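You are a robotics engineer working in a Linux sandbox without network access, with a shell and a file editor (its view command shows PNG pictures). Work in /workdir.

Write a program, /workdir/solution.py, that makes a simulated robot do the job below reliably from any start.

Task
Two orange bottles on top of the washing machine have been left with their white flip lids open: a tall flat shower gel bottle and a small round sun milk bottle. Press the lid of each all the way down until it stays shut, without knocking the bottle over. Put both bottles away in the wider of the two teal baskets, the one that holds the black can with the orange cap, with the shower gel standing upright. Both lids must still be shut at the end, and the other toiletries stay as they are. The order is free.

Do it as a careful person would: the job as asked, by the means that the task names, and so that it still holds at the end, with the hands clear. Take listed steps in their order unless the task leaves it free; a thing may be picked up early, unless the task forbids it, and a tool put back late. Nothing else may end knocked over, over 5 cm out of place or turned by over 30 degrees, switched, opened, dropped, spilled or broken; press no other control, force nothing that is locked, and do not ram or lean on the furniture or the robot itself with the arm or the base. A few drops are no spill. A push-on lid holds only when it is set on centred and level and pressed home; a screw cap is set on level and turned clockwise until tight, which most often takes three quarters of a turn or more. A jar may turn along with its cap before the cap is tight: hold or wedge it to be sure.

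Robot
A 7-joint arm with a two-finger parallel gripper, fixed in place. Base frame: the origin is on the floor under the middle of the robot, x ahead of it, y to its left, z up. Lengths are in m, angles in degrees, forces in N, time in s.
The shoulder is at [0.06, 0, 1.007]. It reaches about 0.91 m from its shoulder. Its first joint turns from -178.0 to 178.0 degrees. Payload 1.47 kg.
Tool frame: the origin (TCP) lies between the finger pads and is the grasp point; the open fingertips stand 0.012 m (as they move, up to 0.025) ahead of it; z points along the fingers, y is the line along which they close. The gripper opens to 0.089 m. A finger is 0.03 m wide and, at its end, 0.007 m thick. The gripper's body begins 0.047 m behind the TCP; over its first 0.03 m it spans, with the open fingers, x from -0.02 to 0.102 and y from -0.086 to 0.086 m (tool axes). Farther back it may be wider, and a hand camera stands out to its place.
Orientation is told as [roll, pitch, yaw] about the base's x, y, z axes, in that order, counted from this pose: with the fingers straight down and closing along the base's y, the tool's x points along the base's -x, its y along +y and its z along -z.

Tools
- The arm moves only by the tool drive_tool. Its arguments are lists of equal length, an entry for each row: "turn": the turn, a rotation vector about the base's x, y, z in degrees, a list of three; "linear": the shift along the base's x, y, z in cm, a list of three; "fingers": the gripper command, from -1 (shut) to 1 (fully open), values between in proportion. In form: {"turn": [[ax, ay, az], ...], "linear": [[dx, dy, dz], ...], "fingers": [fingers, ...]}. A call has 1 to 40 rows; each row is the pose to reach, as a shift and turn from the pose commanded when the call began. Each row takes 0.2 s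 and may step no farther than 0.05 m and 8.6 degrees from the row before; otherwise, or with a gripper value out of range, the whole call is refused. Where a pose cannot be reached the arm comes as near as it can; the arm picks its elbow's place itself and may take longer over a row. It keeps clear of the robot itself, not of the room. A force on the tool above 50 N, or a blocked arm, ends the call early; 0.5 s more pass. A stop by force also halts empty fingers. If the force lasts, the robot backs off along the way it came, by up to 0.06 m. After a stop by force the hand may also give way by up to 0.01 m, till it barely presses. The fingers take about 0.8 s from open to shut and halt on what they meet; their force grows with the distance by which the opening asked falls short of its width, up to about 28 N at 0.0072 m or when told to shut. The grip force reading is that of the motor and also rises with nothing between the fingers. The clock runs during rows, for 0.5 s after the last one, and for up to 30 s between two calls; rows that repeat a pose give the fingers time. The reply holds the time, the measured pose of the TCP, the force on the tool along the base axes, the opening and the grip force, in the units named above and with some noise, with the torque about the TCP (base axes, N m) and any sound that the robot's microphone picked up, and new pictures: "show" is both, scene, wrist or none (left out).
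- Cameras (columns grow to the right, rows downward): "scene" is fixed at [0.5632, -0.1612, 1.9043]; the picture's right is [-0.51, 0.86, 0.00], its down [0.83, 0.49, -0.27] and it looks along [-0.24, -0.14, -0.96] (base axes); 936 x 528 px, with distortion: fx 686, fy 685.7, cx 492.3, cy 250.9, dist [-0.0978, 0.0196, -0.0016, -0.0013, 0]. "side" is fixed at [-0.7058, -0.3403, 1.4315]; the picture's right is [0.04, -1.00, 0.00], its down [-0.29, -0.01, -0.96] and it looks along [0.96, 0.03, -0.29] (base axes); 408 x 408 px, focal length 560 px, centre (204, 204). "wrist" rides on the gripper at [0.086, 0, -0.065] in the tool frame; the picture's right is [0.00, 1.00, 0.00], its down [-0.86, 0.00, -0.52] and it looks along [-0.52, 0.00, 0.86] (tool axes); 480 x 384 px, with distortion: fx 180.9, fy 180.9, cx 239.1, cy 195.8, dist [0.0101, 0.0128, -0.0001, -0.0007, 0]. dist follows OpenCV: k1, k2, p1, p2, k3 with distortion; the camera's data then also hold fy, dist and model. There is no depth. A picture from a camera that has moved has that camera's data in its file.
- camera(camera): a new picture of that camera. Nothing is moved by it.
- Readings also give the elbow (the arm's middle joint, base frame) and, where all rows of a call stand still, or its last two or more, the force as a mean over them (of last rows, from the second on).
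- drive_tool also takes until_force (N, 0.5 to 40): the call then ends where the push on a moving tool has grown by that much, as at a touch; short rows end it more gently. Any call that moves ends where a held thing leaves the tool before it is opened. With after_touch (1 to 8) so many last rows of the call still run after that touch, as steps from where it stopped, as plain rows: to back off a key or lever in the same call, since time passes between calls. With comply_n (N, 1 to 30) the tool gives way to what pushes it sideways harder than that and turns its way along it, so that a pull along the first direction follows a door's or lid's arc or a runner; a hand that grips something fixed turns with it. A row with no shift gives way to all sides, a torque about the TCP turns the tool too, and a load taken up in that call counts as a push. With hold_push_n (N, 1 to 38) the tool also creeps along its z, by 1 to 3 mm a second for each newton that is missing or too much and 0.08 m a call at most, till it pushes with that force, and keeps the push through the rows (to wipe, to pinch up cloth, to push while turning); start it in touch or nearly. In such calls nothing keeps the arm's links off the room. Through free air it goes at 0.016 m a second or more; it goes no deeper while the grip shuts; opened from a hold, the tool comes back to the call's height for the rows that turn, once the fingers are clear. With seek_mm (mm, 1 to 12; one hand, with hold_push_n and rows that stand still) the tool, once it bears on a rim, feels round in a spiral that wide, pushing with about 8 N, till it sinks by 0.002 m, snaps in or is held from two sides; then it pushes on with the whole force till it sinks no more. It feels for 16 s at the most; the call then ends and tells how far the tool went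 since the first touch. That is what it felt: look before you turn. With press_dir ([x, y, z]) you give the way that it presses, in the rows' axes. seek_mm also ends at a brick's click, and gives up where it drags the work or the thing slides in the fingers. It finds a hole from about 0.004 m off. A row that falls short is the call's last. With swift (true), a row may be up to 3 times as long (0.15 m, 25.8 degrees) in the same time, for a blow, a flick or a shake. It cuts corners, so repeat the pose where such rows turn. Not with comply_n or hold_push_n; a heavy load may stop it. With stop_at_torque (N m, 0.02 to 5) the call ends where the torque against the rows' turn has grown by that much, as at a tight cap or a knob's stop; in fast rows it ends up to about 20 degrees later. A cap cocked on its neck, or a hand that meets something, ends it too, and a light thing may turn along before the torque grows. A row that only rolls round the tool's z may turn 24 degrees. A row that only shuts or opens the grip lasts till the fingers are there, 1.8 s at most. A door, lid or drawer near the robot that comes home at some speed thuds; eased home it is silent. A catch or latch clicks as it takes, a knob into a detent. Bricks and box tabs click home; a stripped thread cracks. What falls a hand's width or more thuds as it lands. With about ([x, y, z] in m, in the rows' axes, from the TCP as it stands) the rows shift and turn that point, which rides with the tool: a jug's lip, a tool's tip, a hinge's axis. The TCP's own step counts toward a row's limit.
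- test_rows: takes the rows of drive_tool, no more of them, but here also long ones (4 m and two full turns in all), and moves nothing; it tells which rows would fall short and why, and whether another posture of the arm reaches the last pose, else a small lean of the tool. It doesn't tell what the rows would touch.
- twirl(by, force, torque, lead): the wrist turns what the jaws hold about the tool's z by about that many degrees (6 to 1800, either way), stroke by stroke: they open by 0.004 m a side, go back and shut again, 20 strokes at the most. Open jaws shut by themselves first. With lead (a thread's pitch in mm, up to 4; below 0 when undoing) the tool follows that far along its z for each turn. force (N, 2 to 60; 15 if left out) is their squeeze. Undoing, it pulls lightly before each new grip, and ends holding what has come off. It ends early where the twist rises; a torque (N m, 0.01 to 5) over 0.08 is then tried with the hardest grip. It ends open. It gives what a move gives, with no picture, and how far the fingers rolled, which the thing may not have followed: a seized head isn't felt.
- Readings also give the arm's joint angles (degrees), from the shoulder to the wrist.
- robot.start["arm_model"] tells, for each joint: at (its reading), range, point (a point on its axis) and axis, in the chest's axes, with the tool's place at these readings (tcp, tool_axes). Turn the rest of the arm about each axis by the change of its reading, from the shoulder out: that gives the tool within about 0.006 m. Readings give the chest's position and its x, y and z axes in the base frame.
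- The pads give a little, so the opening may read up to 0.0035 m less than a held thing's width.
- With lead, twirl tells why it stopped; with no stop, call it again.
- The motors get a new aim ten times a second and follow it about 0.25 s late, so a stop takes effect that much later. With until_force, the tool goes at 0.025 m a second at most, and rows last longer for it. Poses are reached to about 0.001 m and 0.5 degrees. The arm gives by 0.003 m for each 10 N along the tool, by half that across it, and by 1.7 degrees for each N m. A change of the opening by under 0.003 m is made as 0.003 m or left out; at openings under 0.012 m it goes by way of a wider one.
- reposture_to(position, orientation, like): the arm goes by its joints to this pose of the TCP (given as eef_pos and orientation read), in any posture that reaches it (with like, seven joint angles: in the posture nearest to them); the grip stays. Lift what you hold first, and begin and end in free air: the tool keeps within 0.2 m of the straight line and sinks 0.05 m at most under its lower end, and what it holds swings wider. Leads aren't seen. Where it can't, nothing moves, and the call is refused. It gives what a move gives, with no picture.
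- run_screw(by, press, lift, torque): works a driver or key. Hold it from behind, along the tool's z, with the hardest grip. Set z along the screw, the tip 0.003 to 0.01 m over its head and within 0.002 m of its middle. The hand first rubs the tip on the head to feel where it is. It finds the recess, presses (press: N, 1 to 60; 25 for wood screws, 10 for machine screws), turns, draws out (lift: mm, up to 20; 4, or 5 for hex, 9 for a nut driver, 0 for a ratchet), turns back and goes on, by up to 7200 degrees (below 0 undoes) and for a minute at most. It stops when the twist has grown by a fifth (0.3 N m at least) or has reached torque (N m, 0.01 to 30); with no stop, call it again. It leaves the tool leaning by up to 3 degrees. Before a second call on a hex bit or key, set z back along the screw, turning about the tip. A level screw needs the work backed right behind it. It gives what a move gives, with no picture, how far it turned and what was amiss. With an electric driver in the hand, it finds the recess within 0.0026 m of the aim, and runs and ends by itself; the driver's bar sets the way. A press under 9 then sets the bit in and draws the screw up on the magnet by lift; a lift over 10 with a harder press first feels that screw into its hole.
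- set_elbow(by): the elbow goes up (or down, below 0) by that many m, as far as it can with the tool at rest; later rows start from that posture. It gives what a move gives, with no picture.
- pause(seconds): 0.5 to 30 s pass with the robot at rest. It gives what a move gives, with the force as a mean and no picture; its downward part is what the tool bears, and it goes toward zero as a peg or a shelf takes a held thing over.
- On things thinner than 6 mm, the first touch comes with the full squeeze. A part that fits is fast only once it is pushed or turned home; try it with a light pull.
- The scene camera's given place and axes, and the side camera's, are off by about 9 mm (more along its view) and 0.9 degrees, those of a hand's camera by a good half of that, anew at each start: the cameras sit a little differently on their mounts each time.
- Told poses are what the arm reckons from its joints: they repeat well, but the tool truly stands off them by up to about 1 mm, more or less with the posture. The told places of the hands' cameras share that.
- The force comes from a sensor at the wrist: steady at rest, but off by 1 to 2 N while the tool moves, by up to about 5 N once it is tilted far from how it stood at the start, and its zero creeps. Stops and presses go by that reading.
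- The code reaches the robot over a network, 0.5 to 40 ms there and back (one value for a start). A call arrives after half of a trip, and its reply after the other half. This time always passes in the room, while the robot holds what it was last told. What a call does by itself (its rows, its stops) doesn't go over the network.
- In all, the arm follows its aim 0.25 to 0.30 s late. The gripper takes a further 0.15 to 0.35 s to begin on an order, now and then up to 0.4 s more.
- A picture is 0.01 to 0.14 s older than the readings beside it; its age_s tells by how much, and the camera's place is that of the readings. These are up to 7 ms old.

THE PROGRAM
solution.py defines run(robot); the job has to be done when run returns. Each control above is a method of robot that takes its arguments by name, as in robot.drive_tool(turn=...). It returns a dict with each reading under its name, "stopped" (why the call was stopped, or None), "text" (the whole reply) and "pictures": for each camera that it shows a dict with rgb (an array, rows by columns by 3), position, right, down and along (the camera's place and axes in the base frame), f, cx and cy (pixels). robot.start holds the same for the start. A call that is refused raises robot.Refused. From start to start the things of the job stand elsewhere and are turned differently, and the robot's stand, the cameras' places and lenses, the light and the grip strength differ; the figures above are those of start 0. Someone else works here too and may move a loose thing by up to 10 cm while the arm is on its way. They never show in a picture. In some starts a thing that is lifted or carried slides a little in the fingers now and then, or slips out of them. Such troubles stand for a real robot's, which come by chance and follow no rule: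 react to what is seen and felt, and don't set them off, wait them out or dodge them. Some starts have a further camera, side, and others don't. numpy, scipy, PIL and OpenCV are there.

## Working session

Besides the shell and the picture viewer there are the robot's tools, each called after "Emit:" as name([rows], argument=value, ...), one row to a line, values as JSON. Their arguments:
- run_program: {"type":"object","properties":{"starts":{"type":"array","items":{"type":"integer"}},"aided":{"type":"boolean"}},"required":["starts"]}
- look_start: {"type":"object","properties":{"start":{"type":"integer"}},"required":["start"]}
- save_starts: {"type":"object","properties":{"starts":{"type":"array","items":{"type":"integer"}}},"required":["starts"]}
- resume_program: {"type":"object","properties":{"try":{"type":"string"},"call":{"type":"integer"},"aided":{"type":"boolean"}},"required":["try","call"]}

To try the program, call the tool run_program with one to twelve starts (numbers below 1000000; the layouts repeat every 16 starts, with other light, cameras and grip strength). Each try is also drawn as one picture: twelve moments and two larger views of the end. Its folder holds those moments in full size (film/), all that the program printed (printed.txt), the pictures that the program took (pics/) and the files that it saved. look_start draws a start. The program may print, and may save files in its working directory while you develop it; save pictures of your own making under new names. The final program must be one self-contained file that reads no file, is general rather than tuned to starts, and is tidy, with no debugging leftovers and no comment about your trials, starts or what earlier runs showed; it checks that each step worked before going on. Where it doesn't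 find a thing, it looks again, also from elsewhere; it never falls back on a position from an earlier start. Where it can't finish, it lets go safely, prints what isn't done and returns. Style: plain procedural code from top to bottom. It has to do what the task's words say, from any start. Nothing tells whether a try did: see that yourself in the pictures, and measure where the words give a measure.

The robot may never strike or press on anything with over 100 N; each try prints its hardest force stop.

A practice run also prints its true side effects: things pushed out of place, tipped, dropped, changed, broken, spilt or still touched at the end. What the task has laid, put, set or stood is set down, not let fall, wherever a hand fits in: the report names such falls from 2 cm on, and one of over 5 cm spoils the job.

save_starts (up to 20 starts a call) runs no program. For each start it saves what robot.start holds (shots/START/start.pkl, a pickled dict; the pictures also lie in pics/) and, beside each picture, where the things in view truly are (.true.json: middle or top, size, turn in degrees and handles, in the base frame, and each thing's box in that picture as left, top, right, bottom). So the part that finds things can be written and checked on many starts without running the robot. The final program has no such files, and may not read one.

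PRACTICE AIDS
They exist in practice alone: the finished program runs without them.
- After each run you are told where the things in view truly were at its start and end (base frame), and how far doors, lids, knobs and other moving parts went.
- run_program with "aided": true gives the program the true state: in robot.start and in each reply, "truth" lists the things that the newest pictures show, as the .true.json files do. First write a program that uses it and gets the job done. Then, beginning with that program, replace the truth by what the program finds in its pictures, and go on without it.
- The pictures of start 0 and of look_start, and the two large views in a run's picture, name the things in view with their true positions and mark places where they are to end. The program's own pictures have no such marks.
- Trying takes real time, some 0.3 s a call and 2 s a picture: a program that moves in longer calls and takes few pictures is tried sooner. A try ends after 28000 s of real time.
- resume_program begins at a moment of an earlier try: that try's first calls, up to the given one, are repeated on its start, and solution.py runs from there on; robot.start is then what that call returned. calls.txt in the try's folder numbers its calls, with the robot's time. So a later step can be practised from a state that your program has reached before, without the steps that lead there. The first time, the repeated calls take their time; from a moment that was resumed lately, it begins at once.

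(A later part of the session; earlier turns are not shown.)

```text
truly, parts that move: peach shower gel flip lid turns from 0 (shut) to 150 (open) degrees: 100 at the start, -0 to 100 on the way, 0 at the end; travel sun milk flip lid turns from 0 (shut) to 150 (open) degrees: 100 at the start, -0 to 100 on the way, -0 at the end; rose body lotion pump slides from 0 (shut) to 12 (open) mm: -0 at the start, -0 to -0 on the way, -0 at the end; cedar shower gel flip lid turns from 0 (shut) to 150 (open) degrees: -0 at the start, -0 to -0 on the way, -0 at the end; cedar shower gel flip lid turns from 0 (shut) to 150 (open) degrees: -0 at the start, -0 to -0 on the way, -0 at the end; extra rinse button slides from 0 (shut) to 3 (open) mm: -0 at the start, -0 to -0 on the way, -0 at the end; washer power button slides from 0 (shut) to 3 (open) mm: -0 at the start, -0 to -0 on the way, -0 at the end; washer start button slides from 0 (shut) to 3 (open) mm: -0 at the start, -0 to -0 on the way, -0 at the end

start 8: the program ran to its end; ended at 186 s after 130 calls; force stops 0; side effects: gel on the floor; picture: runs/008_start8/film.png
truly, at the start (base frame, m): peach shower gel flip lid middle [0.378, -0.419, 1.024], turned to 100.0 degrees (shut 0.0, open 150.0); travel sun milk flip lid middle [0.32, -0.606, 0.944], turned to 100.0 degrees (shut 0.0, open 150.0); shower gel bottle middle [0.359, -0.424, 0.931], turned -75.0 degrees; big teal basket top [0.556, -0.175, 0.856], turned -176.0 degrees; travel bottle middle [0.317, -0.586, 0.891], turned -171.0 degrees; rose body lotion pump middle [0.393, -0.32, 1.037], slid to -0.0 (shut 0.0, open 0.012); lotion bottle middle [0.399, -0.322, 0.929], turned -110.0 degrees; mascara cap middle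 [0.485, -0.221, 0.949], turned -175.0 degrees; mascara cap middle [0.466, -0.154, 0.949], turned -177.0 degrees; cedar shower gel flip lid middle [0.584, -0.251, 1.025], turned to -0.0 degrees (shut 0.0, open 150.0)
truly, at the end (base frame, m): peach shower gel flip lid middle [0.177, -0.843, 0.018], turned to 0.0 degrees (shut 0.0, open 150.0); travel sun milk flip lid middle [0.49, -0.1, 0.945], turned to -0.0 degrees (shut 0.0, open 150.0); shower gel bottle middle [0.194, -0.756, 0.018], turned 169.0 degrees; big teal basket top [0.556, -0.175, 0.856], turned -176.0 degrees; travel bottle middle [0.489, -0.101, 0.897], turned 95.0 degrees; mascara cap middle [0.466, -0.153, 0.949], turned -177.0 degrees; mascara cap middle [0.485, -0.22, 0.949], turned -175.0 degrees; cedar shower gel flip lid middle [0.583, -0.251, 1.025], turned to -0.0 degrees (shut 0.0, open 150.0); clay mask tube middle [0.506, -0.141, 0.918], turned -174.0 degrees; toner bottle cap middle [0.644, -0.127, 0.975], turned 121.0 degrees; mascara tube middle [0.466, -0.153, 0.896], turned -177.0 degrees; hair wax jar lid middle [0.53, -0.195, 0.899], turned 116.0 degrees; storage basket middle [0.556, -0.175, 0.912], turned -176.0 degrees; toothpaste tube middle [0.596, -0.202, 0.931], turned -170.0 degrees; mascara tube middle [0.485, -0.22, 0.896], turned -175.0 degrees; deodorant can cap middle [0.651, -0.248, 0.992], turned 160.0 degrees
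truly, parts that move: peach shower gel flip lid turns from 0 (shut) to 150 (open) degrees: 100 at the start, -0 to 100.5 on the way, 0 at the end; travel sun milk flip lid turns from 0 (shut) to 150 (open) degrees: 100 at the start, -0 to 100.1 on the way, -0 at the end; rose body lotion pump slides from 0 (shut) to 12 (open) mm: -0 at the start, -0 to -0 on the way, -0 at the end; cedar shower gel flip lid turns from 0 (shut) to 150 (open) degrees: -0 at the start, -0 to -0 on the way, -0 at the end; cedar shower gel flip lid turns from 0 (shut) to 150 (open) degrees: -0 at the start, -0 to -0 on the way, -0 at the end; cedar shower gel flip lid turns from 0 (shut) to 150 (open) degrees: -0 at the start, -0 to -0 on the way, -0 at the end; programme dial turns from 0 (shut) to 315 (open) degrees: 0 at the start, 0 to 0 on the way, 0 at the end; washer power button slides from 0 (shut) to 3 (open) mm: -0 at the start, -0 to -0 on the way, -0 at the end

start 9: the program ran to its end; ended at 115 s after 81 calls; force stops 0; side effects: none; picture: runs/008_start9/film.png
truly, at the start (base frame, m): peach shower gel flip lid middle [0.361, -0.439, 1.024], turned to 100.0 degrees (shut 0.0, open 150.0); travel sun milk flip lid middle [0.318, -0.526, 0.944], turned to 100.0 degrees (shut 0.0, open 150.0); shower gel bottle middle [0.347, -0.426, 0.931], turned -133.0 degrees; big teal basket top [0.52, -0.136, 0.856], turned -176.0 degrees; travel bottle middle [0.335, -0.536, 0.891], turned 59.0 degrees; rose body lotion pump middle [0.357, -0.281, 1.037], slid to -0.0 (shut 0.0, open 0.012); mascara cap middle [0.43, -0.115, 0.949], turned -177.0 degrees; mascara cap middle [0.449, -0.182, 0.949], turned -175.0 degrees; cedar shower gel flip lid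 middle [0.548, -0.212, 1.025], turned to -0.0 degrees (shut 0.0, open 150.0); lotion bottle middle [0.363, -0.283, 0.929], turned -110.0 degrees; mascara tube middle [0.43, -0.115, 0.896], turned -177.0 degrees; clay mask tube middle [0.472, -0.103, 0.918], turned 180.0 degrees; mascara tube middle [0.449, -0.182, 0.896], turned -175.0 degrees; face scrub tube middle [0.475, -0.222, 0.918], turned -176.0 degrees; hair wax jar lid middle [0.494, -0.157, 0.899], turned 117.0 degrees; deodorant can cap middle [0.616, -0.209, 0.992], turned 160.0 degrees
truly, at the end (base frame, m): peach shower gel flip lid middle [0.361, -0.439, 1.024], turned to 100.0 degrees (shut 0.0, open 150.0); travel sun milk flip lid middle [0.452, -0.065, 0.945], turned to -0.0 degrees (shut 0.0, open 150.0); shower gel bottle middle [0.347, -0.426, 0.931], turned -133.0 degrees; big teal basket top [0.52, -0.136, 0.856], turned -176.0 degrees; travel bottle middle [0.452, -0.065, 0.897], turned -47.0 degrees; mascara cap middle [0.43, -0.114, 0.949], turned -177.0 degrees; mascara cap middle [0.449, -0.181, 0.949], turned -175.0 degrees; cedar shower gel flip lid middle [0.547, -0.212, 1.025], turned to -0.0 degrees (shut 0.0, open 150.0); clay mask tube middle [0.471, -0.103, 0.918], turned -179.0 degrees; toner bottle cap middle [0.608, -0.088, 0.975], turned 121.0 degrees; mascara tube middle [0.43, -0.114, 0.896], turned -177.0 degrees; hair wax jar lid middle [0.494, -0.156, 0.899], turned 116.0 degrees; storage basket middle [0.52, -0.136, 0.912], turned -176.0 degrees; toothpaste tube middle [0.56, -0.163, 0.931], turned -170.0 degrees; mascara tube middle [0.449, -0.181, 0.896], turned -175.0 degrees; deodorant can cap middle [0.615, -0.209, 0.992], turned 160.0 degrees
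truly, parts that move: peach shower gel flip lid turns from 0 (shut) to 150 (open) degrees: 100 at the start, 100 to 100 on the way, 100 at the end; travel sun milk flip lid turns from 0 (shut) to 150 (open) degrees: 100 at the start, 0 to 100 on the way, -0 at the end; rose body lotion pump slides from 0 (shut) to 12 (open) mm: -0 at the start, -0 to -0 on the way, -0 at the end; cedar shower gel flip lid turns from 0 (shut) to 150 (open) degrees: -0 at the start, -0 to -0 on the way, -0 at the end; cedar shower gel flip lid turns from 0 (shut) to 150 (open) degrees: -0 at the start, -0 to -0 on the way, -0 at the end; cedar shower gel flip lid turns from 0 (shut) to 150 (open) degrees: -0 at the start, -0 to -0 on the way, -0 at the end; volume conditioner flip lid turns from 0 (shut) to 150 (open) degrees: -0 at the start, -0 to -0 on the way, -0 at the end; extra rinse button slides from 0 (shut) to 3 (open) mm: -0 at the start, -0 to -0 on the way, -0 at the end

start 10: the program ran to its end; ended at 192 s after 135 calls; force stops 0; side effects: none; picture: runs/008_start10/film.png
truly, at the start (base frame, m): peach shower gel flip lid middle [0.36, -0.479, 1.024], turned to 100.0 degrees (shut 0.0, open 150.0); travel sun milk flip lid middle [0.332, -0.552, 0.944], turned to 100.0 degrees (shut 0.0, open 150.0); shower gel bottle middle [0.34, -0.479, 0.931], turned -90.0 degrees; big teal basket top [0.52, -0.224, 0.856], turned -176.0 degrees; travel bottle middle [0.35, -0.559, 0.891], turned 70.0 degrees; rose body lotion pump middle [0.357, -0.369, 1.037], slid to -0.0 (shut 0.0, open 0.012); lotion bottle middle [0.363, -0.371, 0.929], turned -110.0 degrees; mascara cap middle [0.43, -0.203, 0.949], turned -177.0 degrees; mascara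 cap middle [0.449, -0.27, 0.949], turned -175.0 degrees
truly, at the end (base frame, m): peach shower gel flip lid middle [0.537, -0.154, 1.025], turned to 0.0 degrees (shut 0.0, open 150.0); travel sun milk flip lid middle [0.45, -0.152, 0.945], turned to 0.0 degrees (shut 0.0, open 150.0); shower gel bottle middle [0.537, -0.153, 0.937], turned 4.0 degrees; big teal basket top [0.52, -0.224, 0.856], turned -176.0 degrees; travel bottle middle [0.45, -0.151, 0.897], turned -41.0 degrees; mascara cap middle [0.43, -0.203, 0.949], turned -177.0 degrees; mascara cap middle [0.449, -0.269, 0.949], turned -175.0 degrees; cedar shower gel flip lid middle [0.548, -0.3, 1.025], turned to -0.0 degrees (shut 0.0, open 150.0); clay mask tube middle [0.47, -0.191, 0.918], turned -174.0 degrees; toner bottle cap middle [0.608, -0.176, 0.975], turned 121.0 degrees; mascara tube middle [0.43, -0.203, 0.896], turned -177.0 degrees; hair wax jar lid middle [0.494, -0.245, 0.899], turned 117.0 degrees; storage basket middle [0.52, -0.224, 0.912], turned -176.0 degrees; toothpaste tube middle [0.56, -0.251, 0.931], turned -170.0 degrees; mascara tube middle [0.449, -0.269, 0.896], turned -175.0 degrees; deodorant can cap middle [0.616, -0.297, 0.992], turned 160.0 degrees
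truly, parts that move: peach shower gel flip lid turns from 0 (shut) to 150 (open) degrees: 100 at the start, -0 to 100 on the way, 0 at the end; travel sun milk flip lid turns from 0 (shut) to 150 (open) degrees: 100 at the start, -0 to 100 on the way, 0 at the end; rose body lotion pump slides from 0 (shut) to 12 (open) mm: -0 at the start, -0 to -0 on the way, -0 at the end; cedar shower gel flip lid turns from 0 (shut) to 150 (open) degrees: -0 at the start, -0 to -0 on the way, -0 at the end; cedar shower gel flip lid turns from 0 (shut) to 150 (open) degrees: -0 at the start, -0 to -0 on the way, -0 at the end; cedar shower gel flip lid turns from 0 (shut) to 150 (open) degrees: -0 at the start, -0 to -0 on the way, -0 at the end; extra rinse button slides from 0 (shut) to 3 (open) mm: -0 at the start, -0 to -0 on the way, -0 at the end; volume conditioner flip lid turns from 0 (shut) to 150 (open) degrees: -0 at the start, -0 to -0 on the way, -0 at the end

start 11: the program ran to its end; ended at 190 s after 138 calls; force stops 0; side effects: none; picture: runs/008_start11/film.png
truly, at the start (base frame, m): peach shower gel flip lid middle [0.318, -0.337, 1.024], turned to 100.0 degrees (shut 0.0, open 150.0); travel sun milk flip lid middle [0.419, -0.527, 0.944], turned to 100.0 degrees (shut 0.0, open 150.0); shower gel bottle middle [0.338, -0.338, 0.931], turned 87.0 degrees; big teal basket top [0.576, -0.175, 0.856], turned -176.0 degrees; travel bottle middle [0.4, -0.53, 0.891], turned -81.0 degrees; rose body lotion pump middle [0.413, -0.32, 1.037], slid to -0.0 (shut 0.0, open 0.012); lotion bottle middle [0.419, -0.322, 0.929], turned -110.0 degrees; mascara cap middle [0.505, -0.221, 0.949], turned -175.0 degrees
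truly, at the end (base frame, m): peach shower gel flip lid middle [0.594, -0.098, 1.025], turned to 0.0 degrees (shut 0.0, open 150.0); travel sun milk flip lid middle [0.509, -0.103, 0.945], turned to 0.1 degrees (shut 0.0, open 150.0); shower gel bottle middle [0.594, -0.098, 0.937], turned -176.0 degrees; big teal basket top [0.576, -0.175, 0.856], turned -176.0 degrees; travel bottle middle [0.509, -0.103, 0.897], turned 173.0 degrees; mascara cap middle [0.486, -0.154, 0.949], turned -177.0 degrees; mascara cap middle [0.505, -0.221, 0.949], turned -175.0 degrees; cedar shower gel flip lid middle [0.603, -0.251, 1.025], turned to -0.0 degrees (shut 0.0, open 150.0); clay mask tube middle [0.527, -0.142, 0.918], turned -178.0 degrees; toner bottle cap middle [0.664, -0.127, 0.975], turned 121.0 degrees; mascara tube middle [0.486, -0.154, 0.896], turned -177.0 degrees; hair wax jar lid middle [0.55, -0.196, 0.899], turned 117.0 degrees; storage basket middle [0.576, -0.175, 0.912], turned -176.0 degrees; toothpaste tube middle [0.616, -0.202, 0.931], turned -170.0 degrees; mascara tube middle [0.505, -0.221, 0.896], turned -175.0 degrees; deodorant can cap middle [0.672, -0.248, 0.992], turned 160.0 degrees
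truly, parts that move: peach shower gel flip lid turns from 0 (shut) to 150 (open) degrees: 100 at the start, -0 to 100.4 on the way, 0 at the end; travel sun milk flip lid turns from 0 (shut) to 150 (open) degrees: 100 at the start, -0 to 100 on the way, 0.1 at the end; rose body lotion pump slides from 0 (shut) to 12 (open) mm: -0 at the start, -0 to -0 on the way, -0 at the end; cedar shower gel flip lid turns from 0 (shut) to 150 (open) degrees: -0 at the start, -0 to -0 on the way, -0 at the end; programme dial turns from 0 (shut) to 315 (open) degrees: 0 at the start, 0 to 0 on the way, 0 at the end; washer power button slides from 0 (shut) to 3 (open) mm: -0 at the start, -0 to -0 on the way, -0 at the end; cedar shower gel flip lid turns from 0 (shut) to 150 (open) degrees: -0 at the start, -0 to -0 on the way, -0 at the end; cedar shower gel flip lid turns from 0 (shut) to 150 (open) degrees: -0 at the start, -0 to -0 on the way, -0 at the end

start 12: the program ran to its end; ended at 178 s after 129 calls; force stops 0; side effects: none; picture: runs/008_start12/film.png
truly, at the start (base frame, m): peach shower gel flip lid middle [0.409, -0.332, 1.024], turned to 100.0 degrees (shut 0.0, open 150.0); travel sun milk flip lid middle [0.393, -0.402, 0.944], turned to 100.0 degrees (shut 0.0, open 150.0); shower gel bottle middle [0.39, -0.332, 0.931], turned -90.0 degrees; big teal basket top [0.57, -0.077, 0.856], turned -176.0 degrees; travel bottle middle [0.379, -0.416, 0.891], turned -44.0 degrees; rose body lotion pump middle [0.407, -0.222, 1.037], slid to -0.0 (shut 0.0, open 0.012); lotion bottle middle [0.413, -0.224, 0.929], turned -110.0 degrees; toner bottle cap middle [0.577, -0.355, 0.975], turned 162.0 degrees; mascara cap middle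 [0.499, -0.123, 0.949], turned -175.0 degrees
truly, at the end (base frame, m): peach shower gel flip lid middle [0.585, -0.001, 1.025], turned to -0.0 degrees (shut 0.0, open 150.0); travel sun milk flip lid middle [0.504, -0.005, 0.945], turned to 0.1 degrees (shut 0.0, open 150.0); shower gel bottle middle [0.585, -0.001, 0.937], turned 4.0 degrees; big teal basket top [0.57, -0.077, 0.856], turned -176.0 degrees; travel bottle middle [0.504, -0.005, 0.897], turned -142.0 degrees; mascara cap middle [0.48, -0.056, 0.949], turned -177.0 degrees; mascara cap middle [0.499, -0.123, 0.949], turned -175.0 degrees; cedar shower gel flip lid middle [0.597, -0.153, 1.025], turned to -0.0 degrees (shut 0.0, open 150.0); clay mask tube middle [0.522, -0.044, 0.918], turned -179.0 degrees; toner bottle cap middle [0.658, -0.029, 0.975], turned 121.0 degrees; mascara tube middle [0.48, -0.056, 0.896], turned -177.0 degrees; hair wax jar lid middle [0.544, -0.098, 0.899], turned 117.0 degrees; storage basket middle [0.57, -0.077, 0.912], turned -176.0 degrees; toothpaste tube middle [0.61, -0.104, 0.931], turned -170.0 degrees; mascara tube middle [0.499, -0.123, 0.896], turned -175.0 degrees; deodorant can cap middle [0.666, -0.15, 0.992], turned 160.0 degrees
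truly, parts that move: peach shower gel flip lid turns from 0 (shut) to 150 (open) degrees: 100 at the start, -0 to 100 on the way, -0 at the end; travel sun milk flip lid turns from 0 (shut) to 150 (open) degrees: 100 at the start, -0 to 100 on the way, 0.1 at the end; rose body lotion pump slides from 0 (shut) to 12 (open) mm: -0 at the start, -0 to -0 on the way, -0 at the end; cedar shower gel flip lid turns from 0 (shut) to 150 (open) degrees: -0 at the start, -0 to -0 on the way, -0 at the end; cedar shower gel flip lid turns from 0 (shut) to 150 (open) degrees: -0 at the start, -0 to -0 on the way, -0 at the end; cedar shower gel flip lid turns from 0 (shut) to 150 (open) degrees: -0 at the start, -0 to -0 on the way, -0 at the end; programme dial turns from 0 (shut) to 315 (open) degrees: 0 at the start, 0 to 0 on the way, 0 at the end; volume conditioner flip lid turns from 0 (shut) to 150 (open) degrees: -0 at the start, -0 to -0 on the way, -0 at the end
```

```bash
cd /workdir/runs; echo 8; grep -v "force on the tool changed" 008_start8/out.txt | cut -c1-170 | head -16; echo 5; grep -v "force on the tool changed" 008_start5/out.txt | cut -c1-170| tail -12; echo 2; tail -3 008_start2/out.txt | cut -c1-170; echo 9; head -3 008_start9/out.txt| cut -c1-170; grep -H MOVED 008*/out.txt | cut -c1-150; grep -H SHORT 008*/out.txt | cut -c1-150; for d in 008*; do echo $d $(grep -E "^press" $d/out.txt | tr -d '[]' | awk '{print $4,$5}') '|' $(grep "touch b" $d/out.txt | awk '{print $3,$4}') '|' $(grep "in hand" $d/out.txt | sed 's/.*in hand \[\([^]]*\)\].*/\1/' | awk '{printf "%d ",$3*1000}'); done
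```

```text
8
gel psi0 -25
grip 0.0444
   SHORT [ 0.    -0.     0.004 -0.074 -0.123 -0.021] [-59.0, 3.3, -5.0, 103.9, 25.6, 69.8, 92.8]
swung [-1.5, 1.8, 8.4] 50.9 0
   SHORT [-0.     0.    -0.004  0.088  0.231  0.121] [-59.9, 2.5, -6.3, 99.6, 24.6, 75.6, 93.0]
shift [0. 0. 0.] 51.0
nearly 8.7 [0. 0. 0.]
press [-2.8, 3.2, 21.5] True
touch before/after 14.7 11.8
shut -0.0 [0. 0. 0.]
grasp 0.0307
_gripped 87.7 in hand [ 0.001 -0.001  0.072] tilt 0 lean [-0. -0.] w 0.0307 [-0.4, -0.1, 0.3] [0.36, -0.424, 0.931]
_lift 89.0 in hand [ 0.001 -0.001  0.072] tilt 0 lean [-0. -0.] w 0.0307 [-0.4, 0.0, -2.4] [0.36, -0.425, 0.952]
   t 91.1 stopped: stopped in row 6: the held thing left the tool; the commanded pose is  ['heard: thud'] [0.3583, -0.4229, 1.2156] [-0.3, 0.2, 0.2] 0.0
_up 91.1 in hand [0.007 0.214 0.561] tilt 139 lean [-0. -0.] w 0.0 [-0.3, 0.2, 0.2] [0.156, -0.488, 0.654]
   t 97.0 stopped:  ['heard: thud, thud'] [0.3189, -0.5774, 1.1059] [-0.7, -0.1, 0.0] 0.0888
5
grasp 0.0237
   MOVED shower gel bottle small_gripped 172.3 [ 0.086 -0.351  0.   ] -176.0 -173.0 0
_gripped 172.3 in hand [-0.003  0.001  0.052] tilt 1 lean [-3. -2.] w 0.0237 [1.0, 0.3, 2.7] [0.41, -0.606, 0.891]
   MOVED shower gel bottle small_lift 173.3 [-0.086  0.351  0.   ] -173.0 -176.0 0
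   MOVED shower gel bottle small_lift 173.3 [ 0.086 -0.351  0.   ] -176.0 -173.0 0
_lift 173.3 in hand [-0.002 -0.     0.052] tilt 1 lean [-3. -2.] w 0.0237 [0.3, -0.3, -0.4] [0.411, -0.606, 0.91]
   MOVED shower gel bottle small_up 175.2 [-0.086  0.351  0.   ] -173.0 -176.0 0
   MOVED shower gel bottle small_up 175.2 [ 0.086 -0.351  0.   ] -176.0 -173.0 0
_up 175.2 in hand [-0.003  0.     0.052] tilt 15 lean [-16.  -9.] w 0.0237 [1.2, 0.2, -0.9] [0.406, -0.598, 1.1]
   t 176.4 stopped: stopped in row 4: the held thing left the tool; the commanded pose is  ['heard: thud'] [0.4158, -0.5044, 1.1499] [0.5, -0.5, -0.1] 0.0
   MOVED shower gel bottle small_over 176.4 [-0.086  0.351  0.   ] -173.0 -176.0 0
_over 176.4 in hand [0.062 0.045 0.304] tilt 97 lean [-13.  -7.] w 0.0 [0.5, -0.5, -0.1] [0.42, -0.641, 0.868]
2
_down 93.8 in hand [-0.002 -0.002  0.08 ] tilt 2 lean [ 0. -0.] w 0.0277 [0.6, 0.0, -2.6] [0.601, -0.047, 0.938]
   SHORT [ 0.043  0.068  0.071 -0.273 -0.16  -8.674] [-175.6, -36.3, 91.1, 80.2, 36.8, 97.0, -127.7]
   SHORT [ 4.3000e-02  6.8000e-02  6.9000e-02 -4.8600e-01 -3.6600e-01  6.8926e+01] [-175.3, -38.1, 89.3, 80.6, 38.7, 97.2, -126.4]
9
gel psi0 -15
   MOVED shower gel bottle gel_pre 24.9 [0.273 0.021 0.006] -133.0 -173.0 0
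NO PLAN
008_start5/out.txt:   MOVED shower gel bottle small_gripped 172.3 [ 0.086 -0.351  0.   ] -176.0 -173.0 0
008_start5/out.txt:   MOVED shower gel bottle small_lift 173.3 [-0.086  0.351  0.   ] -173.0 -176.0 0
008_start5/out.txt:   MOVED shower gel bottle small_lift 173.3 [ 0.086 -0.351  0.   ] -176.0 -173.0 0
008_start5/out.txt:   MOVED shower gel bottle small_up 175.2 [-0.086  0.351  0.   ] -173.0 -176.0 0
008_start5/out.txt:   MOVED shower gel bottle small_up 175.2 [ 0.086 -0.351  0.   ] -176.0 -173.0 0
008_start5/out.txt:   MOVED shower gel bottle small_over 176.4 [-0.086  0.351  0.   ] -173.0 -176.0 0
008_start6/out.txt:   MOVED shower gel bottle small_gripped 169.7 [-0.084  0.347  0.   ] -173.0 -176.0 0
008_start6/out.txt:   MOVED shower gel bottle small_gripped 169.7 [ 0.084 -0.347  0.   ] -176.0 -173.0 0
008_start6/out.txt:   MOVED shower gel bottle small_lift 170.7 [-0.084  0.347  0.   ] -173.0 -176.0 0
008_start6/out.txt:   MOVED shower gel bottle small_lift 170.7 [ 0.084 -0.347  0.   ] -176.0 -173.0 0
008_start6/out.txt:   MOVED shower gel bottle small_up 172.4 [-0.084  0.347  0.   ] -173.0 -176.0 0
008_start9/out.txt:   MOVED shower gel bottle gel_pre 24.9 [0.273 0.021 0.006] -133.0 -173.0 0
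008_start9/out.txt:   MOVED shower gel bottle small_orbit 29.6 [-0.273 -0.021 -0.006] -173.0 -133.0 0
008_start11/out.txt:   SHORT [ 0.    -0.001  0.004 -0.312 -0.15  -0.122] [-101.5, 30.3, 39.3, 94.9, 30.4, 53.4, 86.2]
008_start11/out.txt:   SHORT [ 0.001  0.001 -0.004  0.327  0.052  0.121] [-104.0, 27.9, 38.5, 93.5, 31.0, 59.0, 85.6]
008_start2/out.txt:   SHORT [-0.001  0.001 -0.049 -0.544 -0.473  0.302] [-174.9, -32.2, 88.9, 71.4, 34.0, 105.6, 7.2]
008_start2/out.txt:   SHORT [ 0.043  0.068  0.071 -0.273 -0.16  -8.674] [-175.6, -36.3, 91.1, 80.2, 36.8, 97.0, -127.7]
008_start2/out.txt:   SHORT [ 4.3000e-02  6.8000e-02  6.9000e-02 -4.8600e-01 -3.6600e-01  6.8926e+01] [-175.3, -38.1, 89.3, 80.6, 38.7, 97.2, -126.4]
008_start4/out.txt:   SHORT [ 0.    -0.002  0.004 -0.53  -0.235 -0.286] [-44.0, -11.7, -10.4, 122.7, 19.2, 53.2, 123.4]
008_start4/out.txt:   SHORT [ 0.     0.001 -0.004  0.567  0.231 -0.074] [-44.7, -14.0, -11.3, 119.4, 17.8, 60.1, 123.9]
008_start5/out.txt:   SHORT [ 0.001  0.     0.004 -0.413 -0.09  -0.237] [-139.3, 48.4, 110.2, 122.8, -90.1, 79.8, -88.4]
008_start5/out.txt:   SHORT [-0.     0.001 -0.004  0.635  0.301 -0.059] [-141.1, 47.5, 116.4, 123.1, -85.3, 83.6, -89.3]
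008_start8/out.txt:   SHORT [ 0.    -0.     0.004 -0.074 -0.123 -0.021] [-59.0, 3.3, -5.0, 103.9, 25.6, 69.8, 92.8]
008_start8/out.txt:   SHORT [-0.     0.    -0.004  0.088  0.231  0.121] [-59.9, 2.5, -6.3, 99.6, 24.6, 75.6, 93.0]
008_start0 24.4 True 14.1 True | 15.1 12.1 14.9 12.1 | 73 72 73 72 72 72 52 51 51 52 52 52
008_start10 19.9 True 19.9 True | 16.1 13.1 15.7 13.1 | 73 72 76 81 81 80 52 52 52 52 52 51
008_start11 39.2 True 24.6 True | 15.3 12.3 15.3 12.4 | 73 73 73 73 73 73 51 52 52 50 51 51
008_start12 18.2 True 8.9 True | 15.0 12.0 14.8 11.9 | 73 73 73 72 73 72 51 50 51 51 51 50
008_start2 21.9 True | 15.3 12.3 | 74 74 74 81 81 80
008_start3 42.1 True 41.7 False | 15.4 12.3 15.2 12.3 | 73 73 73 73 73 73 53 53 52 53 52 52
008_start4 22.3 True 9.5 True | 15.8 12.6 15.7 12.7 | 73 73 73 73 73 73 52 51 52 51 52 51
008_start5 13.9 True 40.1 False | 16.0 12.3 14.8 14.7 | 73 72 73 79 82 82 52 52 52 304
008_start6 17.5 True 40.9 False | 14.9 12.1 14.6 12.0 | 72 73 72 72 73 72 52 51 51 51 51 51
008_start7 16.5 True 27.1 True | 15.1 12.1 15.1 12.2 | 72 73 73 80 80 80 53 52 53 56 55 56
008_start8 21.5 True 35.6 True | 14.7 11.8 14.6 11.6 | 72 72 561 52 52 52 52 52 53
008_start9 26.2 True | 15.4 12.1 | 51 51 52 52 53 52
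```

```bash
cd /workdir; ls; ls dev runs; cat dev/mo.py
```

```text
dev
pics
runs
shots
show_truth.py
solution.py
start0
dev:
b1.py
ba.py
e1.py
e2.py
e3.py
e4.py
e5.py
explib.py
geo.py
mo.py
mont.py

runs:
002_start0
003_start8
004_start14
005_start14
006_start1
007_start4
008_start0
008_start10
008_start11
008_start12
008_start2
008_start3
008_start4
008_start5
008_start6
008_start7
008_start8
008_start9
import numpy as np, cv2, pickle
from scipy.spatial.transform import Rotation as Rot
UP=np.array([0,0,1.]); DOWN=np.diag([-1.,1.,-1.]); SHOULDER=np.array([0.06,0,1.007]); OPEN=0.0888
LOG=[]
def turn(v): return Rot.from_rotvec(v,degrees=True).as_matrix()
def bearing(p): return np.degrees(np.arctan2(p[1]-SHOULDER[1],p[0]-SHOULDER[0]))
def unit(a): return np.array([np.cos(np.radians(a)),np.sin(np.radians(a)),0.])
def axes_of(q): return turn([q[3],q[4],0])@turn([0,0,q[5]])@DOWN
def pose_of(p,R):
    ax=np.cross(-UP,R[:,2]); s=np.linalg.norm(ax)
    lean=ax/max(s,1e-9)*np.degrees(np.arctan2(s,-R[2,2]))
    M=turn(-lean)@R@DOWN; b=bearing(p)
    return np.r_[p,lean[:2],b+(np.degrees(np.arctan2(M[1,0],M[0,0]))-b)%360]
def stretch(q):
    z=axes_of(q)[:,2]; v=q[:3]-0.2468*z-SHOULDER; a=v@z
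    return np.hypot(a,np.linalg.norm(v-a*z)-0.076)
def leaned(q,pivot=0.):
    # lean outward until reachable, about the point `pivot` m along the tool's z
    R=axes_of(q); c=q[:3]+pivot*R[:,2]; t=-np.cross(UP,unit(bearing(q)))
    for a in np.arange(0,40,0.5):
        M=turn(t*a)@R; n=pose_of(c-pivot*M[:,2],M); n[5]=q[5]+(n[5]-q[5]+180)%360-180
        if stretch(n)<0.635: break
    return n
def tipz(w): return 0.012+np.sqrt(0.055**2-(w/2-0.0089)**2)-0.04204
def here(A): r=A['r']; return pose_of(np.array(r['eef_pos']),Rot.from_euler('xyz',r['orientation'],degrees=True).as_matrix()@DOWN)
def rows(A,qs,**kw):
    for k in range(0,len(qs),20):
        q0=here(A); R0=axes_of(q0); ch=qs[k:k+20]
        r=A['robot'].drive_tool(turn=[Rot.from_matrix(axes_of(q)@R0.T).as_rotvec(degrees=True).tolist() for q in ch],linear=[((q[:3]-q0[:3])*100).tolist() for q in ch],fingers=[float(np.clip(2*A['w']/OPEN-1,-1,1))]*len(ch),**kw)
        A['r']=r
        snd=[l for l in r['text'].split('\n') if 'heard' in l]
        if snd or r['stopped']: print('   t',r['t'],'stopped:',(r['stopped'] or '')[:70],snd,r['eef_pos'],r['ft_force'],r['gripper_width'])
        if r['stopped']: return False
    e=here(A)-qs[-1]
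    if np.linalg.norm(e[:3])>0.004 or np.abs(e[3:]).max()>2: print('   SHORT',e.round(3),A['r']['joint angles'])
    return True
def go(A,*ts,w=None,step=0.04,hold=1,pivot=0.,**kw):
    if w is not None: A['w']=w
    q=here(A); qs=[]
    for t in ts:
        t=np.array(t,float); n=int(max(1,np.ceil(np.linalg.norm(t[:3]-q[:3])/step),np.ceil(np.linalg.norm(t[3:]-q[3:])/6.5)))
        while True:
            seg=[q]+[leaned(q+(t-q)*k/n,pivot) for k in range(1,n+1)]
            d=np.diff(seg,axis=0)
            if (np.linalg.norm(d[:,:3],axis=1).max()<0.047 and np.linalg.norm(d[:,3:],axis=1).max()<7.5) or n>80: break
            n+=1
        qs+=seg[1:]; q=seg[-1]
    return rows(A,qs+[qs[-1]]*hold,**kw)
def grip(A,w):
    A['w']=w; r=A['robot'].drive_tool(turn=[[0,0,0]]*2,linear=[[0,0,0]]*2,fingers=[float(np.clip(2*w/OPEN-1,-1,1))]*2); A['r']=r
    return r['gripper_width']
def snap(A,tag,cam='wrist'):
    r=A['robot'].camera(camera=cam)
    LOG.append(dict(tag=tag,cam=cam,pic=r['pictures'][cam],truth=r.get('truth'),q=here(A),w=A['r']['gripper_width'],t=A['r']['t']))
    for t in r.get('truth') or []:
        n=t['name']
        if n=='shower gel bottle' and abs(t['centre'][2]-0.937)<0.002 and abs(t['yaw']+179)<2: continue
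        if n in('shower gel bottle','travel bottle','lotion bottle','big teal basket','peach shower gel flip lid','travel sun milk flip lid'):
            if n in A['T'] and n in('shower gel bottle','travel bottle','lotion bottle','big teal basket'):
                k='centre' if 'centre' in t else 'top'
                d=np.array(t[k])-A['T'][n][k]
                if np.linalg.norm(d)>0.012 and A.get('held')!=n: print('   MOVED',n,tag,A['r']['t'],d.round(3),A['T'][n]['yaw'],t['yaw'],t.get('tilt'))
            A['T'][n]=t
    return r
```

```bash
cd /workdir; cat dev/e4.py; cat dev/geo.py dev/mont.py dev/ba.py
```

```text
NAMES={'gel':('shower gel bottle','peach shower gel flip lid',0.044,0.163),'small':('travel bottle','travel sun milk flip lid',0.024,0.083)}
def P(x,y,z,yaw): return np.array([x,y,z,0,0,yaw])
def travel(A,t,z=1.10,**kw):
    q=here(A); a=q.copy(); a[2]=max(q[2],z); b=np.array(t,float); b[2]=max(b[2],z)
    return go(A,a,b,t,**kw)
def bottle(A,k):
    t=A['T'][NAMES[k][0]]; return np.array(t['centre'][:2]+[0.85]),t['yaw']
def job(A,k):
    name,lid,W,H=NAMES[k]
    c,yaw=bottle(A,k); b=bearing(c)
    rel=(40,85,130,175,220,265,310) if k=='gel' else (300,220,140,60)
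    for a in rel:
        travel(A,P(c[0],c[1],1.10 if k=='gel' else 1.03,b+a),z=1.10 if k=='gel' or a==300 else 1.03,w=OPEN); snap(A,k+'_orbit')
    for attempt in range(3):
        c,yaw=bottle(A,k); ax=unit(yaw); u=np.cross(ax,UP); piv=c-0.012*u+H*UP
        best=None
        for flip in(0,180):
            for psi0 in(-25,-15,-35,-5,-45,5,-55,15):
                qs=[]
                R0=turn(np.cross(UP,u)*psi0)@turn([0,0,yaw+90+flip])@DOWN
                back=-R0[:,2]; fw=np.cross(np.cross(UP,u),back)
                p0=piv-0.0077*u+0.0118*UP-0.006*back-0.005*fw+tipz(W)*back
                qs=[pose_of(p0+0.04*back,R0)]
                for d in np.arange(0,50,3.5):
                    M=turn(np.cross(UP,u)*d); qs.append(pose_of(piv+M@(p0-piv),M@R0))
                qs.append(pose_of(qs[-1][:3]-0.04*axes_of(qs[-1])[:,2],axes_of(qs[-1])))
                ok=all(stretch(q)<0.635 and 25<q[5]-bearing(q)<335 for q in qs)
                if ok and (best is None or abs(psi0+25)<best[0]): best=(abs(psi0+25),qs,psi0)
        if best is None: print('NO PLAN'); return
        qs=best[1]; print(k,'psi0',best[2])
        travel(A,qs[0],z=1.09 if k=='gel' else 1.03,w=W+0.02); snap(A,k+'_pre')
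        if np.linalg.norm(bottle(A,k)[0]-c)<0.003: break
    go(A,qs[1],step=0.015); snap(A,k+'_around')
    print('grip',grip(A,W-0.006)); 
    rows(A,[qs[1]-[0,0,0.002,0,0,0]]*3+[q-[0,0,0.002+0.0001*i,0,0,0] for i,q in enumerate(qs[2:-1])]); snap(A,k+'_swung'); print('swung',A['r']['ft_force'],A['T'][lid]['now'],A['T'][name]['tilt'])
    grip(A,W+0.02); go(A,qs[-1])
    q=here(A); go(A,P(c[0],c[1],piv[2]+0.065,q[5]),w=0); snap(A,k+'_half')
    c2,yaw=bottle(A,k); print('shift',(c2-c).round(3),A['T'][lid]['now']); c=c2; piv=c-0.012*u+H*UP
    def F(a,h): return P(*(piv+u*a/1000+UP*(h/1000+tipz(0))),q[5])
    go(A,F(2,30),F(3,25),F(8,21),F(13,16),step=0.004); go(A,F(13,30)); snap(A,k+'_nearly'); print('nearly',A['T'][lid]['now'],(bottle(A,k)[0]-c).round(3))
    go(A,F(14,18)); go(A,F(14,5),until_force=2); z0=A['r']['eef_pos'][2]
    for i in range(12):
        r=A['r']=A['robot'].drive_tool(turn=[[0,0,0]]*3,linear=[[0,0,-0.15],[0,0,-0.3],[0,0,-0.3]],fingers=[-1]*3)
        0 and print('  ',r['ft_force'],round((r['eef_pos'][2]-piv[2]-tipz(0))*1000,1),'click' in r['text'],r['stopped'])
        if 'click' in r['text'] or r['ft_force'][2]>40: print('press',r['ft_force'],'click' in r['text']); break
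    r=A['r']=A['robot'].drive_tool(turn=[[0,0,0]]*3,linear=[[0,0,1],[0,0,2],[0,0,3.5]],fingers=[-1]*3)
    go(A,F(14,18)); go(A,F(14,5),until_force=2); print('touch before/after',round((z0-piv[2]-tipz(0))*1000,1),round((A['r']['eef_pos'][2]-piv[2]-tipz(0))*1000,1))
    go(A,F(14,50)); grip(A,OPEN); snap(A,k+'_shut'); print('shut',A['T'][lid]['now'],(bottle(A,k)[0]-c).round(3))
    # basket
    for d in ((-0.02,0,40),(0.03,0.04,90),(0,0.06,140),(0.0,0.05,220),(0.0,-0.02,300)) if k=='gel' else ((-0.03,0.06,40),(-0.03,0.06,140)):
        bc=np.array(A['T']['big teal basket']['top']); travel(A,P(bc[0]+d[0],bc[1]+d[1],1.11,bearing(bc)+d[2]),z=1.11); snap(A,k+'_basket')
    B=A['T']['big teal basket']; bc=np.array(B['top']); by=B['yaw']+180
    off=(0.022,0.075) if k=='gel' else (-0.062,0.077)
    spot=bc+turn([0,0,by])@[off[0],off[1],0]
    for attempt in range(3):
        c,yaw=bottle(A,k); b=bearing(c)
        gy=b+90+(yaw-b-90)%180 if k=='gel' else b+180
        gz=(0.174-0.045 if k=='gel' else 0.094-0.026)+tipz(0.03)
        g=leaned(P(c[0],c[1],0.85+gz,gy))
        travel(A,g+[0,0,0.07,0,0,0],z=1.10,w=0.06 if k=='gel' else 0.05); snap(A,k+'_pregrasp')
        if np.linalg.norm(bottle(A,k)[0]-c)<0.003: break
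    go(A,g,step=0.02); f0=A['r']['ft_force']; print('grasp',grip(A,0)); A['held']=name
    def rel(tag):
        snap(A,k+tag); t=A['T'][name]; q=here(A)
        print(tag,A['r']['t'],'in hand',((np.array(t['centre'])-q[:3])@axes_of(q)).round(3),'tilt',t['tilt'],'lean',q[3:5].round(0),'w',A['r']['gripper_width'],A['r']['ft_force'],t['centre'])
        return A['r']['gripper_width']>0.01
    rel('_gripped')
    top=1.062+gz if k=='gel' else 1.062+gz
    ok=go(A,g+[0,0,0.02,0,0,0],step=0.02,pivot=gz); ok=rel('_lift') and ok
    if not ok: return
    ok=go(A,np.r_[g[:2],top,g[3:]],pivot=gz); ok=rel('_up') and ok
    if not ok: return
    py=by+180 if k=='gel' else bearing(spot)+30
    ok=go(A,P(spot[0],spot[1],top,py),pivot=gz); ok=rel('_over') and ok
    if not ok: return
    ok=go(A,P(spot[0],spot[1],0.856+gz+0.02,py),step=0.025,pivot=gz); ok=rel('_in') and ok
    go(A,P(spot[0],spot[1],0.856+gz-0.006,py),until_force=3); rel('_down')
    grip(A,0.05 if k=='gel' else 0.036); q=here(A); go(A,np.r_[q[:2],1.10,q[3:]]); snap(A,k+'_placed')
def run(robot):
    import sys; sys.stdout=open('out.txt','w',buffering=1)
    A=dict(robot=robot,r=robot.start,w=OPEN,T={})
    snap(A,'start','scene')
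    try:
        job(A,'gel'); job(A,'small')
        snap(A,'end','scene')
    finally:
        sys.stdout=sys.__stdout__; pickle.dump(LOG,open('log.pkl','wb'))
import numpy as np,cv2
def proj(c,P):
    P=np.asarray(P,float); d=P-c['position']; x=d@c['right']; y=d@c['down']; z=d@c['along']
    x=x/z;y=y/z
    k=c.get('dist',np.zeros(5)); r2=x*x+y*y; rad=1+k[0]*r2+k[1]*r2*r2
    xd=x*rad+2*k[2]*x*y+k[3]*(r2+2*x*x); yd=y*rad+k[2]*(r2+2*y*y)+2*k[3]*x*y
    return np.stack([c['f']*xd+c['cx'],c.get('fy',c['f'])*yd+c['cy']],-1)
import cv2,numpy as np,pickle,sys
def mont(ims,cols,path,scale=1):
    ims=[cv2.resize(i,None,fx=scale,fy=scale,interpolation=cv2.INTER_CUBIC) if scale!=1 else i for i in ims]
    h=max(i.shape[0] for i in ims); w=max(i.shape[1] for i in ims)
    rows=-(-len(ims)//cols); out=np.zeros((rows*h,cols*w,3),np.uint8)
    for k,i in enumerate(ims): out[k//cols*h:k//cols*h+i.shape[0],k%cols*w:k%cols*w+i.shape[1]]=i
    cv2.imwrite(path,out[...,::-1])
import numpy as np,cv2,pickle,time,itertools
from scipy.spatial.transform import Rotation as Rot
from scipy.optimize import least_squares
from geo import proj
def axes(c): return np.array([c['right'],c['down'],c['along']],float).T
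def K(c): return np.array([[c['f'],0,c['cx']],[0,c.get('fy',c['f']),c['cy']],[0,0,1.]])
def fixed(c,m):
    A=axes(c); d=dict(c); d['position']=c['position']+A@m[:3]; B=A@Rot.from_rotvec(m[3:]).as_matrix()
    d['right'],d['down'],d['along']=B.T; return d
def feats(c):
    g=cv2.cvtColor(c['rgb'],cv2.COLOR_RGB2GRAY); g=cv2.createCLAHE(2.0,(4,4)).apply(g)
    mask=np.full(g.shape,255,np.uint8); mask[290:]=0; mask[215:,110:180]=0; mask[215:,295:370]=0
    kp,de=cv2.SIFT_create(contrastThreshold=0.015).detectAndCompute(g,mask)
    p=np.array([k.pt for k in kp])-0.25
    n=cv2.undistortPoints(p[:,None],K(c),c['dist'])[:,0]
    n=np.c_[n,np.ones(len(n))]; return n/np.linalg.norm(n,axis=1)[:,None],de
def calibrate(cs,verbose=False):
    F=[feats(c) for c in cs]; pairs=[]
    for i,j in itertools.combinations(range(len(cs)),2):
        ms=[a for a,b in cv2.BFMatcher().knnMatch(F[i][1],F[j][1],k=2) if a.distance<0.8*b.distance]
        if ms: pairs.append((i,j,F[i][0][[m.queryIdx for m in ms]],F[j][0][[m.trainIdx for m in ms]]))
    def res(m):
        D=[fixed(c,m) for c in cs]; out=[]
        for i,j,a,b in pairs:
            a=a@axes(D[i]).T; b=b@axes(D[j]).T; t=D[j]['position']-D[i]['position']
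            na=np.cross(t,a); nb=np.cross(t,b)
            out.append((na*b).sum(1)/np.sqrt((na*na).sum(1)+(nb*nb).sum(1)+1e-12)*cs[0]['f'])
        return np.concatenate(out)
    m=np.zeros(6); prior=np.array([.004]*3+[.007]*3)
    for gate,sc in((12,3),(5,1),(2,.4)):
        keep=np.abs(res(m))<gate
        s=least_squares(lambda m:np.r_[res(m)[keep],0.5*m/prior],m,loss='cauchy',f_scale=sc,x_scale=prior); m=s.x
    if verbose: print(len(keep),keep.sum(),np.median(np.abs(res(m)[keep])).round(2),(m[:3]*1000).round(1),np.degrees(m[3:]).round(2),'tool',(axes(cs[0])@m[:3]*1000).round(1))
    return m
if __name__=='__main__':
    L=pickle.load(open('../runs/002_start0/log.pkl','rb'))
    W=[l['pic'] for l in L if l['cam']=='wrist' and l['tag'] in('gel','small','basket')]
    W0=W[0]
    for sub in(W,W[:6],[W[0],W[2],W[4]],[W[0],W[1],W[2]],[W[0],W[1],W[2],W[3]],W[6:12],W[12:]):
        t=time.time(); m=calibrate(sub,True); print('  ',(axes(W0)@m[:3]*1000).round(1),round(time.time()-t,2))
```

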